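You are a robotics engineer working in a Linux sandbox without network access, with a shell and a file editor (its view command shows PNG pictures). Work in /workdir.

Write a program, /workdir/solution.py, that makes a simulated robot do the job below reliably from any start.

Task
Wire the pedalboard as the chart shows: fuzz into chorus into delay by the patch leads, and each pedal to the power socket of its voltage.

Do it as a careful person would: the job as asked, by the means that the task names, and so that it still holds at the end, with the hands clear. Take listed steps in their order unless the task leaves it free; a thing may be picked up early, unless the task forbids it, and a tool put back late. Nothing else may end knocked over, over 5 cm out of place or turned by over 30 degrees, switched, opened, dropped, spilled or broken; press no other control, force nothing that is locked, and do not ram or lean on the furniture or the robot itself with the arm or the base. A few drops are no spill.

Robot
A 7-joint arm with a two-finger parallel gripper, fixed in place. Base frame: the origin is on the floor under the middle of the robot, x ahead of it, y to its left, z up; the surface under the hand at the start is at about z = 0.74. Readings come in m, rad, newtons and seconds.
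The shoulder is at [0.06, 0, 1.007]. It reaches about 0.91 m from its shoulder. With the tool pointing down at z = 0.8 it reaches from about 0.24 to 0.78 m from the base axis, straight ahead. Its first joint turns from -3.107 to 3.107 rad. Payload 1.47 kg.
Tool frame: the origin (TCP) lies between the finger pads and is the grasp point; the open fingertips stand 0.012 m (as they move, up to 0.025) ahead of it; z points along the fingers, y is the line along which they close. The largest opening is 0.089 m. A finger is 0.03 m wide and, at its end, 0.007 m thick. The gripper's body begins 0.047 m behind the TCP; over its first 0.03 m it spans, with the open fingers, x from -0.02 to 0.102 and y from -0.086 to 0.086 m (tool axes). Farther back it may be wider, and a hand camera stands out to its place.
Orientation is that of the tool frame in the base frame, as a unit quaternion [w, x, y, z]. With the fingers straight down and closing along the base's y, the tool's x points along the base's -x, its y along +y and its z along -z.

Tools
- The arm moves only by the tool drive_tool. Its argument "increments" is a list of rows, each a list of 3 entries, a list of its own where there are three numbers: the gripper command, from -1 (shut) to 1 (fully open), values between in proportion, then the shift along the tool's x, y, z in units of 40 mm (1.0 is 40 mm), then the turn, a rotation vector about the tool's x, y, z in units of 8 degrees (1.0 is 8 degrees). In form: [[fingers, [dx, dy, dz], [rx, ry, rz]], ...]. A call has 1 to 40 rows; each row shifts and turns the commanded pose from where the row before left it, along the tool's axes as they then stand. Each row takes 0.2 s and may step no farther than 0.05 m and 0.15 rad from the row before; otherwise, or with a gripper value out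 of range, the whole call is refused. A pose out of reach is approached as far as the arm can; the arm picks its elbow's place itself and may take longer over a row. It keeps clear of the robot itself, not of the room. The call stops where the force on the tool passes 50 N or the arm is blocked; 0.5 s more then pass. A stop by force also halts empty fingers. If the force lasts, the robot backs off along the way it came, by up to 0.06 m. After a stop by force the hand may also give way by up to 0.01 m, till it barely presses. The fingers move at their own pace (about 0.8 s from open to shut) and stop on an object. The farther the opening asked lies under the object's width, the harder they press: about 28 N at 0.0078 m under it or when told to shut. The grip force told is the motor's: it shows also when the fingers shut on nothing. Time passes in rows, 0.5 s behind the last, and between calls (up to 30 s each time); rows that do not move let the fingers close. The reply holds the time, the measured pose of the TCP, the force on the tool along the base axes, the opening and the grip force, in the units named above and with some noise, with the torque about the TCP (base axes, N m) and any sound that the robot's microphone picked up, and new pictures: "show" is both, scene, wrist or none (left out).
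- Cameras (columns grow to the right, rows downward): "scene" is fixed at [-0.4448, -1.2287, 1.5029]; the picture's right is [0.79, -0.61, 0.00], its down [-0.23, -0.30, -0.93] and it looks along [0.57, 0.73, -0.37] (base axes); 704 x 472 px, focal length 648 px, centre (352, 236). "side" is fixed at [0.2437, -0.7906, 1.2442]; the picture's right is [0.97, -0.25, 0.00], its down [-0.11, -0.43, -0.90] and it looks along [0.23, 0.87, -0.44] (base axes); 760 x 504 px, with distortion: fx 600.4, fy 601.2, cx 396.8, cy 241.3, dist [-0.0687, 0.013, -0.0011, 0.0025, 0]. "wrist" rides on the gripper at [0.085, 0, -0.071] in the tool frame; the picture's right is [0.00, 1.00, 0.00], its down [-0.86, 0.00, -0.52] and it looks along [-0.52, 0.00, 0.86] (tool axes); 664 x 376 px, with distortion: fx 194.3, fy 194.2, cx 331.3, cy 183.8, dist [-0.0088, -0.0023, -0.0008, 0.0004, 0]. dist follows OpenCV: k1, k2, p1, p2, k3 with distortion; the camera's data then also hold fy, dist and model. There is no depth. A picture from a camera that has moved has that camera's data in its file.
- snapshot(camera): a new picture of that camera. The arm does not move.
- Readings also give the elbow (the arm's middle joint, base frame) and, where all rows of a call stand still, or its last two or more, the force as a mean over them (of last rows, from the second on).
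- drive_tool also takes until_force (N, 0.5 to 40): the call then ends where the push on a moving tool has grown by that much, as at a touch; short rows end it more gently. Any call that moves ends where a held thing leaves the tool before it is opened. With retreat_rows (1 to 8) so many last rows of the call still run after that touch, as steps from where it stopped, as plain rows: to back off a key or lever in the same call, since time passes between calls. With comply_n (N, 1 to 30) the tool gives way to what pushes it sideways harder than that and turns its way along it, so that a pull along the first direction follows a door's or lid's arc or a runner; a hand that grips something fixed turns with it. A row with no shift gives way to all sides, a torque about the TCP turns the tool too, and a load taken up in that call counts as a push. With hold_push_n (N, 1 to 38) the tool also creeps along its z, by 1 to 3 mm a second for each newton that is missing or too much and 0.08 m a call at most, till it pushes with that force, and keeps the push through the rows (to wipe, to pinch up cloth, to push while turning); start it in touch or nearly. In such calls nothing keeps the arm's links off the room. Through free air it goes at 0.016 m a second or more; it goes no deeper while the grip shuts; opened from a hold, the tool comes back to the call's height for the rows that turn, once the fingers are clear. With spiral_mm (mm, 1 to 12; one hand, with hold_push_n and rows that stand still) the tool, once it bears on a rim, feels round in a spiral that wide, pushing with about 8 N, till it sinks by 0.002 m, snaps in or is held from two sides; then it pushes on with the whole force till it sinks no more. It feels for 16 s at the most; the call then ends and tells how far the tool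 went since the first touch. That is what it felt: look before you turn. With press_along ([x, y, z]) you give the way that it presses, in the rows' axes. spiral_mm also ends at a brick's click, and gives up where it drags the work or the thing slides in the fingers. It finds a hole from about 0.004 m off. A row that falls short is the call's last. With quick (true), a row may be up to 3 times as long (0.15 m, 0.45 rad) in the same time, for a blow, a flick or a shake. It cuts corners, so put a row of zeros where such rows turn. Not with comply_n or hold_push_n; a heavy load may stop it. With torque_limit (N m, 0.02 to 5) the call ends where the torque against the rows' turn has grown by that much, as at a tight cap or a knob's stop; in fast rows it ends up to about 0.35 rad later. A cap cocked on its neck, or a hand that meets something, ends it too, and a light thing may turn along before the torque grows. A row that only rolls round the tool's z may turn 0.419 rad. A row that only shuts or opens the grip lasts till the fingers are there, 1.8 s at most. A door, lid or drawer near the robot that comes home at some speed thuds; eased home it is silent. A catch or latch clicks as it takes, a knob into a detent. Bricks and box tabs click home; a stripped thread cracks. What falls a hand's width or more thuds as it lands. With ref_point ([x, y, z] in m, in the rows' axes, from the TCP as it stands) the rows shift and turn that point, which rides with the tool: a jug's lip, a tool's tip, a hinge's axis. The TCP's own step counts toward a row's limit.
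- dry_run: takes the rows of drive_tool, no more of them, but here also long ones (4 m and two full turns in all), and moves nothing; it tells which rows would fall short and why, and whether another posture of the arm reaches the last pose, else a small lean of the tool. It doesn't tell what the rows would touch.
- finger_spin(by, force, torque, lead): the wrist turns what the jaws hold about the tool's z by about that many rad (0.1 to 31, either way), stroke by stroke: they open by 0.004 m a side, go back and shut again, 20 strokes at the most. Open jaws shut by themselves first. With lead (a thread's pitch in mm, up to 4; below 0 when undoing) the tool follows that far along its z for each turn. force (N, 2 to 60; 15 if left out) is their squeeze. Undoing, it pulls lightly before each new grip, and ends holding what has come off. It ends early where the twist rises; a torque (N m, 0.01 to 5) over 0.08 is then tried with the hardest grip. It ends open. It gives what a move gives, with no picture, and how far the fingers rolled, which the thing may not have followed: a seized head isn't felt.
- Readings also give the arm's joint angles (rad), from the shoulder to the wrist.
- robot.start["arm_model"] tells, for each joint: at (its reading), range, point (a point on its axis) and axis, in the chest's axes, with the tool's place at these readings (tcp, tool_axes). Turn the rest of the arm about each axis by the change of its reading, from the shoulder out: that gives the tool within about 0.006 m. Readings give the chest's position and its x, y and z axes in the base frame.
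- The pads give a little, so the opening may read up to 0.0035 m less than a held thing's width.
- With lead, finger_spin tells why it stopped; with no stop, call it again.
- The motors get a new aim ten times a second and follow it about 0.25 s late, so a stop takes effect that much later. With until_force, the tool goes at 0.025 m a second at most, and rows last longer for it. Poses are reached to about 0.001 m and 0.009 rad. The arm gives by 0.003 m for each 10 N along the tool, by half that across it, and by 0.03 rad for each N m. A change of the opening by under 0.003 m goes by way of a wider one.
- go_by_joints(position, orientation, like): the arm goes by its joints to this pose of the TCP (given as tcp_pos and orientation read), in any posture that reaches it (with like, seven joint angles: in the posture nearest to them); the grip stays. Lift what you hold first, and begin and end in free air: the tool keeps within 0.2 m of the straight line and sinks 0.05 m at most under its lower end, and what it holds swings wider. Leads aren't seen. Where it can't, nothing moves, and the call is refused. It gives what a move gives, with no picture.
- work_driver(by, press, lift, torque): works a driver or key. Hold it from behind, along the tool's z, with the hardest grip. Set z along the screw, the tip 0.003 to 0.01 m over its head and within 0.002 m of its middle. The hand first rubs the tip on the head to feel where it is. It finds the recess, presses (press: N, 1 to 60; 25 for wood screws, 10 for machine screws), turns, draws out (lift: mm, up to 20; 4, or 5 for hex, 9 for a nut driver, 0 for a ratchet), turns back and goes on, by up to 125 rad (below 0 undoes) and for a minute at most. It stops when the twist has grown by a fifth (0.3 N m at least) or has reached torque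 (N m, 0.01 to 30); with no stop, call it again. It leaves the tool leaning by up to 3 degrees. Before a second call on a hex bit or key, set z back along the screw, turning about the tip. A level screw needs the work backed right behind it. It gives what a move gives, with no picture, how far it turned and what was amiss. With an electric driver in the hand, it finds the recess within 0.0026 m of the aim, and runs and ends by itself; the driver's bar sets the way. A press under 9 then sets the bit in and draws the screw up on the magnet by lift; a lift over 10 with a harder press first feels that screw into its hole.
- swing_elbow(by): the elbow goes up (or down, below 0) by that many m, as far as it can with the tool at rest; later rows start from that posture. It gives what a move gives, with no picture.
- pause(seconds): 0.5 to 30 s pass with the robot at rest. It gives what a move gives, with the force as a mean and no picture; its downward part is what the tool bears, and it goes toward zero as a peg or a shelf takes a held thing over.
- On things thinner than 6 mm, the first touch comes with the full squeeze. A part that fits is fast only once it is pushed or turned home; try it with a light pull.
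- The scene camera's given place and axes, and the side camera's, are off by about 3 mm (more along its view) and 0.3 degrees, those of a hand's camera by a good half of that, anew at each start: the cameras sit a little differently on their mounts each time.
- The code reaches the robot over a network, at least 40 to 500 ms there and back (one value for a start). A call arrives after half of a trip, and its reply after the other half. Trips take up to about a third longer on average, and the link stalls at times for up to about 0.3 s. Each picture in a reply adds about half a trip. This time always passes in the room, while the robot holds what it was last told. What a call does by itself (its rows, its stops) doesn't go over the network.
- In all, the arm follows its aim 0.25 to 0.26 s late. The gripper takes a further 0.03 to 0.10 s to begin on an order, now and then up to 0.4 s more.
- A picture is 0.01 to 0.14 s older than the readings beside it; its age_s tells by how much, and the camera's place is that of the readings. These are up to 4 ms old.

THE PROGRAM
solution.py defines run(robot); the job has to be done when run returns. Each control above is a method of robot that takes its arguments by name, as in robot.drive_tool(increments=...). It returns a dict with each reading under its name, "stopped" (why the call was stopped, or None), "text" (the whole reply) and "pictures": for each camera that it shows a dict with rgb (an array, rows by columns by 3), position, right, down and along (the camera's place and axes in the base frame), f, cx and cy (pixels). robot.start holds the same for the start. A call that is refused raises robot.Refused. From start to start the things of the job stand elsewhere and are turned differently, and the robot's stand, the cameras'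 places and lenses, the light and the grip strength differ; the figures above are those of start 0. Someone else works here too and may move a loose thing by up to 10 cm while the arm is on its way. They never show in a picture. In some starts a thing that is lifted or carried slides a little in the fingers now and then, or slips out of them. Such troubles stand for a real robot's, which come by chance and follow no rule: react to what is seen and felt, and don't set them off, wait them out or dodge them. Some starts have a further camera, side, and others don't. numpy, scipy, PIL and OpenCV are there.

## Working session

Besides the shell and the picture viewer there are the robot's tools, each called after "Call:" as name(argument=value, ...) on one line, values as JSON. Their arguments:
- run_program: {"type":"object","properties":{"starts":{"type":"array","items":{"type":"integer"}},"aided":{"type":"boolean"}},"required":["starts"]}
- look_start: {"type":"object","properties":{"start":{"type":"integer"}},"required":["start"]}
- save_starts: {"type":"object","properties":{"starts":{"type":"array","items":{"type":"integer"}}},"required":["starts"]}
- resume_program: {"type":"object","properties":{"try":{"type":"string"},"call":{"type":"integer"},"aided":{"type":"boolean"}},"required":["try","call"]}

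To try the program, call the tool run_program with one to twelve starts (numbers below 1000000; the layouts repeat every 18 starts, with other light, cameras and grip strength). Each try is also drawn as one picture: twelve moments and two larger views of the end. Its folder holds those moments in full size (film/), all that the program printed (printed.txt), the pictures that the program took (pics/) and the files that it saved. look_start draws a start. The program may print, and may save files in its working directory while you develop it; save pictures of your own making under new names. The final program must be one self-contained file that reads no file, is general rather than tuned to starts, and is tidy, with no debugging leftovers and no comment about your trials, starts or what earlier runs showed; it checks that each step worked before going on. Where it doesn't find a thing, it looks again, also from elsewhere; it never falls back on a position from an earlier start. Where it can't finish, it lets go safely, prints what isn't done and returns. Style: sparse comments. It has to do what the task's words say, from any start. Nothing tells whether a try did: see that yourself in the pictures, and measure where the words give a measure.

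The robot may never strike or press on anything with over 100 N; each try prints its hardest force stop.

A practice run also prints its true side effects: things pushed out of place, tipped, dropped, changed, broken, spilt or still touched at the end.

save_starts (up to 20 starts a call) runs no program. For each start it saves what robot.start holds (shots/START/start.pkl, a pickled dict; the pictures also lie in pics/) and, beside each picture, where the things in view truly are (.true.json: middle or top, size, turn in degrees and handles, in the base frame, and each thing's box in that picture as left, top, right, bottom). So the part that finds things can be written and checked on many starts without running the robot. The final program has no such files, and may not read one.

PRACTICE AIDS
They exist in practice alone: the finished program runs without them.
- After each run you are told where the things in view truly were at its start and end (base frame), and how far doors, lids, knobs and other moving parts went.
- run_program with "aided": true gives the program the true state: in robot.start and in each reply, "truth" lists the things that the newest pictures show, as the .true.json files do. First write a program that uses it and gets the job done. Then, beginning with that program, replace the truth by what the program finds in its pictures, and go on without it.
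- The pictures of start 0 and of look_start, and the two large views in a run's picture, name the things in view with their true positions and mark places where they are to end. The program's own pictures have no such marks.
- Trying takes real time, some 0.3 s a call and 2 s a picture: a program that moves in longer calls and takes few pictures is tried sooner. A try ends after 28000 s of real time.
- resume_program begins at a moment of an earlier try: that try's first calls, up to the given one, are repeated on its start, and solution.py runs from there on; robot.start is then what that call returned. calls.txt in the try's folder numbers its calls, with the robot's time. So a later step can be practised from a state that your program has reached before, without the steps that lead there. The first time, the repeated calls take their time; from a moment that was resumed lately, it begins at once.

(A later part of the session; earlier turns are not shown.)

```bash
cd /workdir; for s in 2 8 15; do echo == $s; grep -v "^   J" runs/008_start$s/printed.txt | cut -c1-200; done
```

```text
== 2
prepare True
rough [0.485 0.39  0.74 ] 0.767944870877505 [0.48 0.44 0.74] 0.9424777960769379
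match [0.47086112 0.40955775 0.74      ] 0.8203047484373349
fit [0.4742 0.4131 0.7392] 45.27 [-0.33 -0.06 -2.23  4.75  1.1   4.12] [7, 7, 4, 5, 7, 6, 4] [0.12 0.21]
fit [0.4743 0.4131 0.739 ] 45.24 [-0.22  0.03 -2.32  4.48  0.79  4.17] [9, 12, 5, 7, 8, 6, 7] [0.13 0.27]
fuzz OUT yellow [([-0.126, 0.112, 0.008], -17, 90), ([-0.141, 0.063, 0.008], -17, 90)]
    down True [0.2 0.6 0.7] pitch -0.08
    shut in hand mm [-13.1  -0.5  22.7] axis [-1.   -0.   -0.07] open 0.0141 26.8 F [0.16 0.01 0.39]
    front in hand mm [-12.4  -0.5  22.3] axis [-1.   -0.    0.06] open 0.0141 27.2 F [-0.12  0.29 -0.12]
    aim err [-3.1 -0.1 -0.3]
    aim in hand mm [-13.2   0.5  22.1] axis [-0.98  0.01  0.2 ] open 0.0141 26.8 F [-0.06 -0.09  0.26]
    push [ 9.9  0.4 -2.8] [-0.2 -0.4 -2.8] 3.7s stopped in row 15: the force on the tool changed by as much as was asked; the commanded pose now lies on the row's line, as far along as the tool got No
    pushed in hand mm [-12.9  -0.   22.7] axis [-0.99  0.01  0.16] open 0.0141 26.8 F [ 0.2   0.5  -3.22]
    seated [-20.4   1.   -0.1] 91 59.4
chorus IN yellow [([-0.026, 0.169, 0.038], 0, 91), ([-0.135, 0.051, 0.008], -33, 90)]
    down True [ 0.4 -0.2  0.4] pitch -0.08
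    shut in hand mm [-13.2   0.3  21.9] axis [-1.    0.   -0.08] open 0.0142 26.8 F [0.02 0.16 0.49]
    front in hand mm [-12.5  -0.   21.4] axis [-1.    0.02  0.09] open 0.0142 27.0 F [ 0.    0.17 -0.01]
    aim err [-2.1 -0.1 -0. ]
    aim in hand mm [-12.7   0.5  22.3] axis [-0.96  0.03  0.27] open 0.0142 26.9 F [-0.42  0.04 -0.22]
    push [ 9.3  0.6 -4.3] [-1.2 -0.9  0.1] 3.6s stopped in row 14: the force on the tool changed by as much as was asked; the commanded pose now lies on the row's line, as far along as the tool got No
    pushed in hand mm [-12.6  -0.3  21.9] axis [-0.97  0.03  0.22] open 0.0142 26.9 F [-0.34  0.22  0.28]
    seated [-20.6   0.4  -2.6] 96 85.2
chorus OUT red [([-0.075, -0.063, 0.008], 4, 90), ([-0.072, -0.115, 0.008], 4, 90)]
    down True [ 0.5  0.8 -0.3] pitch -0.08
    shut in hand mm [-12.1  -0.   19.4] axis [-1.    0.   -0.08] open 0.0144 27.0 F [ 0.06  0.34 -0.02]
    front in hand mm [-12.    0.4  19.6] axis [-1.    0.01  0.1 ] open 0.0144 27.2 F [ 0.23 -0.22 -0.12]
    aim err [-3.1 -0.3 -0.8]
    aim in hand mm [-12.3   0.5  19. ] axis [-0.97 -0.    0.26] open 0.0144 26.8 F [-0.11 -0.09 -0.34]
    push [ 0.8 -0.1 -1. ] [-1.6 -0.5  0.3] 2.6s stopped in row 9: the force on the tool changed by as much as was asked; the commanded pose now lies on the row's line, as far along as the tool got Non
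    pushed in hand mm [-11.9  -0.2  18.8] axis [-0.96  0.01  0.28] open 0.0144 26.4 F [-1.58 -1.2  -1.03]
    seated [-32.8  17.1 -30. ] 90 109.8
delay IN red [([-0.039, -0.09, 0.008], -1, 90), ([-0.052, -0.128, 0.008], 5, 90)]
   shadowed, skip
fuzz 9V black [([-0.083, 0.258, 0.007], 9, 90), ([-0.075, 0.208, 0.007], 9, 90)]
    down True [-0.1  1.4 -0.3] pitch 0.0
    shut in hand mm [-5.2  0.6 20.4] axis [-1. -0.  0.] open 0.0118 27.1 F [-0.5  -0.04  0.16]
    front in hand mm [-5.6  0.2 19.9] axis [-1. -0.  0.] open 0.0118 26.4 F [ 0.19 -0.3   0.13]
    aim err [-2.5 -0.1  0. ]
    aim in hand mm [-4.8 -0.1 20.8] axis [-1.   -0.    0.02] open 0.0118 26.9 F [0.23 0.18 0.01]
    push [10.1  0.4  1. ] [-0.1 -0.4 -0.7] 3.8s stopped in row 15: the force on the tool changed by as much as was asked; the commanded pose now lies on the row's line, as far along as the tool got sn
    pushed in hand mm [-5.  -0.5 20.1] axis [-1.   -0.    0.01] open 0.0118 27.4 F [-0.62 -0.98  0.51]
    seated [-0.  -0.2  0.8] 91 140.0
power 9V black [([-0.057, 0.202, 0.007], 28, 90)]
   shadowed, skip
power 12V white [([-0.04, 0.083, 0.007], -27, 90), ([-0.064, 0.037, 0.007], -27, 90)]
    down True [-0.7  0.1  0.5] pitch 0.0
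    shut in hand mm [-6.1 -0.4 23. ] axis [-1.    0.   -0.01] open 0.0119 26.9 F [ 0.45 -0.01  0.33]
    front in hand mm [-6.  -0.4 22.6] axis [-1. -0.  0.] open 0.0119 27.1 F [0.   0.26 0.09]
    aim err [-2.4 -0.3 -0.5]
    aim in hand mm [-6.5 -0.3 23.1] axis [-1. -0.  0.] open 0.0119 27.0 F [-0.08  0.08  0.11]
    push [ 6.7  0.5 -1.2] [-0.8 -0.8  1.2] 3.2s stopped in row 12: the force on the tool changed by as much as was asked; the commanded pose now lies on the row's line, as far along as the tool got No
    pushed in hand mm [-6.   0.4 23.6] axis [-0.99 -0.    0.15] open 0.0119 27.4 F [ 0.24 -0.11 -1.16]
    seated [-3.7  0.1 -2.2] 95 170.2
chorus 12V white [([-0.057, 0.028, 0.007], 1, 90)]
   shadowed, skip
power 18V blue [([-0.095, -0.222, 0.007], 16, 90), ([-0.081, -0.271, 0.007], 16, 90)]
   posture
delay 18V blue [([-0.095, -0.222, 0.007], 16, 90), ([-0.081, -0.271, 0.007], 16, 90)]
   posture
== 8
prepare True
rough [0.415 0.46  0.74 ] 0.7330382858376184 [0.41 0.44 0.74] 0.7330382858376184
match [0.41401028 0.45572157 0.74      ] 0.7714355293814938
fit [0.4141 0.4561 0.7398] 43.78 [ 0.72  0.69 -2.01  0.72 -2.94 -4.43] [9, 11, 6, 8, 8, 7, 6] [0.15 0.25]
fit [0.4141 0.4561 0.7398] 43.78 [ 0.72  0.65 -1.98  0.68 -2.93 -4.44] [9, 11, 5, 8, 8, 7, 6] [0.17 0.27]
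fuzz OUT yellow [([-0.088, 0.174, 0.007], -6, 90), ([-0.094, 0.122, 0.007], -6, 90)]
    down True [-1.5  1.1 -2.4] pitch -0.08
    shut in hand mm [-14.3  -0.4  19.3] axis [-1.    0.   -0.08] open 0.0142 25.0 F [-0.07  0.01 -0.23]
    front in hand mm [-14.8  -0.2  19.1] axis [-1.    0.    0.09] open 0.0142 25.2 F [-0.15 -0.12 -0.02]
    aim err [-3.3  0.3  0. ]
    aim in hand mm [-14.3   0.5  19. ] axis [-0.97 -0.01  0.26] open 0.0142 25.2 F [ 0.18 -0.03 -0.29]
    push [ 2.1  0.3 -1. ] [-1.   0.  -0.4] 2.8s stopped in row 10: the force on the tool changed by as much as was asked; the commanded pose now lies on the row's line, as far along as the tool got No
    pushed in hand mm [-14.7  -0.3  19. ] axis [-0.96 -0.02  0.27] open 0.0142 24.7 F [-0.94 -0.64 -0.38]
    seated [-37.4 -17.8 -30.8] 90 62.0
chorus IN yellow [([-0.043, 0.152, 0.007], -21, 90), ([-0.072, 0.105, 0.007], -15, 90)]
    down True [-1.1  0.2  0.4] pitch -0.08
    shut in hand mm [-13.6  -0.6  21.9] axis [-1.    0.   -0.08] open 0.0144 24.6 F [-0.23  0.18 -0.06]
    front in hand mm [-13.1  -0.5  21.3] axis [-1.    0.01  0.07] open 0.0144 25.2 F [0.18 0.09 0.05]
    aim err [-2.8  0.7  0.5]
    aim in hand mm [-13.6   0.1  21.6] axis [-0.98  0.    0.21] open 0.0144 24.6 F [ 0.03 -0.07 -0.13]
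    push [ 2.6  0.1 -6.5] [-1.3 -0.7 -0.9] 3.2s stopped in row 12: the force on the tool changed by as much as was asked; the commanded pose now lies on the row's line, as far along as the tool got No
    pushed in hand mm [-12.6  -0.5  18.6] axis [-0.95  0.02  0.3 ] open 0.0144 25.1 F [-0.71 -0.67 -0.14]
    seated [-29.   -4.8 -30.8] 90 88.5
chorus OUT red [([-0.106, -0.08, 0.007], 34, 90), ([-0.078, -0.123, 0.007], 32, 90)]
    down True [-0.4 -0.7 -1.1] pitch -0.08
    shut in hand mm [-13.8  -0.1  18.6] axis [-1.   -0.   -0.08] open 0.0144 25.4 F [-0.05 -0.06 -0.09]
    front in hand mm [-14.    0.4  18.3] axis [-1.   -0.01  0.07] open 0.0144 24.5 F [-0.29 -0.06 -0.1 ]
    aim err [-2.4  0.2  0.5]
    aim in hand mm [-13.4   0.4  18.8] axis [-0.98 -0.02  0.2 ] open 0.0144 24.7 F [-0.21 -0.03 -0.27]
    push [11.5  0.  -3.9] [ 0.9  0.8 -3.9] 3.6s stopped in row 14: the force on the tool changed by as much as was asked; the commanded pose now lies on the row's line, as far along as the tool got No
    pushed in hand mm [-13.7   0.7  19.3] axis [-0.99 -0.01  0.17] open 0.0144 24.6 F [ 1.41  1.59 -5.68]
    seated [-19.5   0.1  -1. ] 92 119.8
delay IN red [([-0.025, -0.107, 0.037], -1, 92), ([-0.043, -0.131, 0.007], 13, 90)]
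   shadowed, skip
fuzz 9V black [([-0.09, 0.278, 0.006], -21, 90), ([-0.108, 0.23, 0.006], -21, 90)]
    down True [-1.   2.1 -0.1] pitch 0.0
    shut in hand mm [-5.6 -0.5 20.6] axis [-1.  0.  0.] open 0.012 25.1 F [-0.22 -0.12  0.02]
    front in hand mm [-5.6  0.3 20.7] axis [-1.  0. -0.] open 0.012 24.0 F [-0.03 -0.08  0.  ]
    aim err [-3.1  0.1 -0.5]
    aim in hand mm [-5.2 -0.1 21. ] axis [-1.  0.  0.] open 0.012 25.9 F [-0.08 -0.13 -0.07]
    push [10.9  0.3 -0.1] [-1.2 -0.3  0.5] 4.0s stopped in row 16: the force on the tool changed by as much as was asked; the commanded pose now lies on the row's line, as far along as the tool got sn
    pushed in hand mm [-5.4 -0.1 20.5] axis [-1.    0.01 -0.  ] open 0.012 24.7 F [-1.72 -0.71  1.1 ]
    seated [1.2 0.3 0.2] 90 151.4
power 9V black [([-0.06, 0.217, 0.006], 46, 90)]
   shadowed, skip
power 12V white [([-0.082, 0.073, 0.006], -1, 90), ([-0.083, 0.022, 0.006], -1, 90)]
    down True [-0.6  1.3 -1. ] pitch 0.0
    shut in hand mm [-5.3  0.  21.2] axis [-1.    0.   -0.01] open 0.0121 25.0 F [-0.2   0.07  0.01]
    front in hand mm [-5.6  0.1 21.3] axis [-1.    0.    0.03] open 0.0121 24.6 F [ 0.    0.28 -0.02]
    aim err [-3.7  0.6  0.5]
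    aim in hand mm [-5.3 -0.5 21.2] axis [-1.    0.01 -0.  ] open 0.0121 24.8 F [ 0.18 -0.05 -0.13]
    push [11.1  0.4 -0.7] [-0.2 -1.3  0.7] 3.8s stopped in row 15: the force on the tool changed by as much as was asked; the commanded pose now lies on the row's line, as far along as the tool got sn
    pushed in hand mm [-4.7  0.1 21.1] axis [-1. -0. -0.] open 0.0121 24.4 F [ 0.05  0.62 -1.76]
    seated [0.8 0.4 0.2] 90 182.8
chorus 12V white [([-0.061, 0.01, 0.006], 13, 90)]
   shadowed, skip
power 18V blue [([-0.075, -0.185, 0.006], -1, 90), ([-0.072, -0.231, 0.006], -2, 90)]
    down True [-2.2 -1.3 -1.3] pitch 0.0
    shut in hand mm [-8.1  0.2 19.4] axis [-1.   -0.01 -0.  ] open 0.0121 25.2 F [-0.08 -0.13  0.74]
    front in hand mm [-7.8 -0.  19.2] axis [-1.   -0.01  0.  ] open 0.0121 24.6 F [ 0.33  0.11 -0.09]
    aim err [-3.1  0.   0.3]
    aim in hand mm [-7.6 -0.3 19.6] axis [-1.  0. -0.] open 0.0121 24.6 F [-0.2   0.02 -0.26]
    push [10.9  0.3  0.3] [-0.9  0.2  0.1] 3.9s stopped in row 16: the force on the tool changed by as much as was asked; the commanded pose now lies on the row's line, as far along as the tool got sn
    pushed in hand mm [-7.7 -0.2 19.4] axis [-1. -0. -0.] open 0.0121 24.8 F [-1.03 -0.8   0.85]
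    seated [1.3 0.1 0.2] 90 215.4
delay 18V blue [([-0.073, -0.217, 0.006], -59, 90)]
    down True [-0.3  1.  -0.9] pitch 0.1
    shut in hand mm [-4.9 -0.2 21.8] axis [-0.99 -0.    0.1 ] open 0.0121 25.1 F [-0.08  0.21  0.12]
    front in hand mm [-5.5  0.2 21.4] axis [-0.99 -0.01 -0.1 ] open 0.0121 24.6 F [ 0.05  0.18 -0.11]
    aim err [-2.9 -0.6  0.1]
    aim in hand mm [-5.7  0.3 21.3] axis [-0.95  0.01 -0.31] open 0.0121 24.1 F [ 0.31 -0.15 -0.28]
    push [ 1.9  0.3 -0.2] [-1.9 -2.3  0.9] 2.4s stopped in row 8: the force on the tool changed by as much as was asked; the commanded pose now lies on the row's line, as far along as the tool got Non
    pushed in hand mm [-5.4 -0.6 22.1] axis [-0.95  0.01 -0.32] open 0.0121 24.8 F [-1.89 -2.71  0.84]
    seated [-15.4   8.2 -29.6] 85 243.8
== 15
prepare True
rough [0.43  0.435 0.74 ] 0.767944870877505 [0.435 0.495 0.74 ] 0.9075712110370514
match [0.42665125 0.46725926 0.74      ] 0.7853981633974483
fit [0.4211 0.4615 0.7406] 43.1 [ 0.29  0.29 -0.9  -1.55  0.    0.76] [5, 5, 0, 3, 5, 4, 3] [0.12 0.29]
fit [0.4212 0.4618 0.7404] 43.13 [ 0.06  0.3  -0.97 -1.88  0.63  1.44] [9, 12, 6, 7, 9, 7, 5] [0.19 0.45]
fuzz OUT yellow [([-0.122, 0.113, 0.007], 31, 90), ([-0.096, 0.068, 0.007], 31, 90)]
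    down True [-1.1  2.6 -1. ] pitch -0.08
    shut in hand mm [-12.    0.5  20.9] axis [-1.   -0.   -0.08] open 0.0144 28.1 F [-0.06 -0.15 -0.3 ]
    front in hand mm [-11.8   0.8  21.3] axis [-1.   -0.    0.09] open 0.0144 28.3 F [-0.07 -0.06 -0.15]
    aim err [-1.8 -0.4  0.9]
    aim in hand mm [-11.7   0.2  21.3] axis [-0.96 -0.    0.26] open 0.0144 27.6 F [0.   0.08 0.05]
    push [ 1.6  1.5 -0.9] [-0.2 -0.4 -0.1] 2.8s stopped in row 10: the force on the tool changed by as much as was asked; the commanded pose now lies on the row's line, as far along as the tool got No
    pushed in hand mm [-11.9  -0.2  19.8] axis [-0.95  0.01  0.32] open 0.0144 28.1 F [-0.54 -0.1  -0.45]
    seated [-39.  -30.6 -31.4] 90 63.7
chorus IN yellow [([-0.045, 0.138, 0.007], -13, 90), ([-0.077, 0.057, 0.007], -20, 90)]
    down True [-0.4 -2.9 -0.5] pitch -0.08
    shut in hand mm [-13.6  -0.5  21.4] axis [-1.    0.   -0.08] open 0.014 28.4 F [0.26 0.15 0.09]
    front in hand mm [-13.1   0.1  21. ] axis [-1.    0.02  0.07] open 0.014 28.0 F [ 0.11  0.11 -0.28]
    aim err [-2.7  0.5  0.2]
    aim in hand mm [-13.3   0.5  21.3] axis [-0.98  0.04  0.21] open 0.014 28.0 F [ 0.24 -0.06 -0.15]
    push [10.2 -0.2 -4.4] [-0.2  2.1 -3.1] 3.7s stopped in row 14: the force on the tool changed by as much as was asked; the commanded pose now lies on the row's line, as far along as the tool got No
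    pushed in hand mm [-13.3   0.5  21.7] axis [-0.98  0.04  0.17] open 0.014 28.3 F [ 1.83  2.37 -5.16]
    seated [-20.4   0.7  -1.5] 91 91.9
chorus OUT red [([-0.119, -0.094, 0.007], 15, 90), ([-0.106, -0.145, 0.007], 15, 90)]
    down True [-1.7  0.7 -1. ] pitch -0.08
    shut in hand mm [-13.6  -0.4  18.9] axis [-1.   -0.   -0.08] open 0.0144 27.5 F [-0.2  -0.34  0.07]
    front in hand mm [-13.2  -0.1  19.3] axis [-1.    0.    0.09] open 0.0144 27.9 F [ 0.02  0.   -0.1 ]
    aim err [-2.7 -0.6 -0.8]
    aim in hand mm [-13.8  -0.1  18.8] axis [-0.97  0.    0.26] open 0.0144 27.8 F [ 0.2   0.14 -0.04]
    push [ 1.   0.9 -1.5] [-2.4 -1.4 -0.3] 2.6s stopped in row 9: the force on the tool changed by as much as was asked; the commanded pose now lies on the row's line, as far along as the tool got Non
    pushed in hand mm [-13.7   0.3  18.8] axis [-0.97 -0.01  0.23] open 0.0144 28.1 F [-2.09 -1.42 -0.94]
    seated [-35.1  -3.1 -31.4] 90 118.2
delay IN red [([-0.041, -0.109, 0.007], -13, 90), ([-0.068, -0.169, 0.007], -12, 90)]
    down True [ 0.1 -2.5  0.8] pitch 0.0
    shut in hand mm [-15.5  -0.1  20.8] axis [-1.    0.    0.01] open 0.0143 27.6 F [-0.15  0.   -0.34]
    front in hand mm [-16.3  -0.4  20.8] axis [-1.    0.   -0.03] open 0.0143 28.1 F [-0.01 -0.1  -0.05]
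    aim err [-3.  -0.  -0.1]
    aim in hand mm [-16.3   0.1  20. ] axis [-1.  0.  0.] open 0.0143 28.1 F [ 0.15 -0.06 -0.32]
    push [31.2  0.1 -0.1] [-0.3  0.2 -0.1] 6.5s stopped in row 28: the force on the tool changed by as much as was asked; the commanded pose now lies on the row's line, as far along as the tool got sn
    pushed in hand mm [-16.    0.1  20.1] axis [-1.   -0.01 -0.  ] open 0.0143 28.0 F [-0.17 -0.22 -0.76]
    seated [ 0.9 -0.1 -0.4] 90 148.6
fuzz 9V black [([-0.071, 0.233, 0.006], 3, 90), ([-0.069, 0.181, 0.006], 3, 90)]
    down True [ 0.6 -0.3 -1.4] pitch 0.0
    shut in hand mm [-5.6 -0.4 19. ] axis [-1. -0.  0.] open 0.0118 27.9 F [ 0.74 -1.06  2.83]
   SETBACK grip
fuzz 9V black [([-0.07, 0.232, 0.006], 3, 90), ([-0.069, 0.181, 0.006], 3, 90)]
    down False [ 1.   1.  -1.6] pitch -0.08
    shut in hand mm [-5.4  0.1 19.8] axis [-1.    0.   -0.08] open 0.0122 28.0 F [ 0.16 -0.01  0.17]
    front in hand mm [-5.   0.3 19.5] axis [-1.   -0.    0.07] open 0.0122 27.9 F [ 0.02  0.13 -0.14]
    aim err [-3.5 -0.1  0.5]
    aim in hand mm [-4.4  0.1 19.4] axis [-0.98 -0.01  0.21] open 0.0122 27.9 F [ 0.24  0.36 -0.18]
    push [ 8.2  0.  -2. ] [ 2.   3.6 -2.3] 3.5s stopped in row 13: the force on the tool changed by as much as was asked; the commanded pose now lies on the row's line, as far along as the tool got No
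    pushed in hand mm [-4.1  0.3 19.8] axis [-0.98  0.    0.2 ] open 0.0122 28.1 F [ 1.29  4.43 -4.65]
    seated [-2.3  0.3 -3.5] 95 190.3
power 9V black [([-0.06, 0.176, 0.006], 13, 90)]
   shadowed, skip
power 12V white [([-0.074, 0.011, 0.006], 19, 90), ([-0.057, -0.038, 0.006], 19, 90)]
    down True [-0.6  0.1 -0.8] pitch 0.0
    shut in hand mm [-6.8 -0.1 19.6] axis [-1. -0. -0.] open 0.0119 28.4 F [-0.23  0.14  0.19]
    front in hand mm [-6.4 -0.4 19.5] axis [-1.    0.01  0.  ] open 0.0119 27.8 F [ 0.24 -0.13 -0.34]
    aim err [-2.9 -0.1 -0.3]
    aim in hand mm [-6.8  0.4 19.8] axis [-1.   -0.01 -0.  ] open 0.0119 27.7 F [ 0.11 -0.01 -0.34]
    push [10.4 -0.1  0. ] [-1.1 -1.4  0.6] 4.0s stopped in row 16: the force on the tool changed by as much as was asked; the commanded pose now lies on the row's line, as far along as the tool got sn
    pushed in hand mm [-6.2  0.6 20. ] axis [-1.   -0.   -0.02] open 0.0119 27.8 F [-0.69 -0.71  0.02]
    seated [ 0.7  0.5 -0.1] 89 223.1
chorus 12V white [([-0.043, -0.041, 0.006], 19, 90)]
   shadowed, skip
power 18V blue [([-0.12, -0.238, 0.006], 41, 90), ([-0.086, -0.278, 0.006], 41, 90)]
   posture
delay 18V blue [([-0.12, -0.238, 0.006], 41, 90), ([-0.086, -0.278, 0.006], 41, 90)]
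   posture
```

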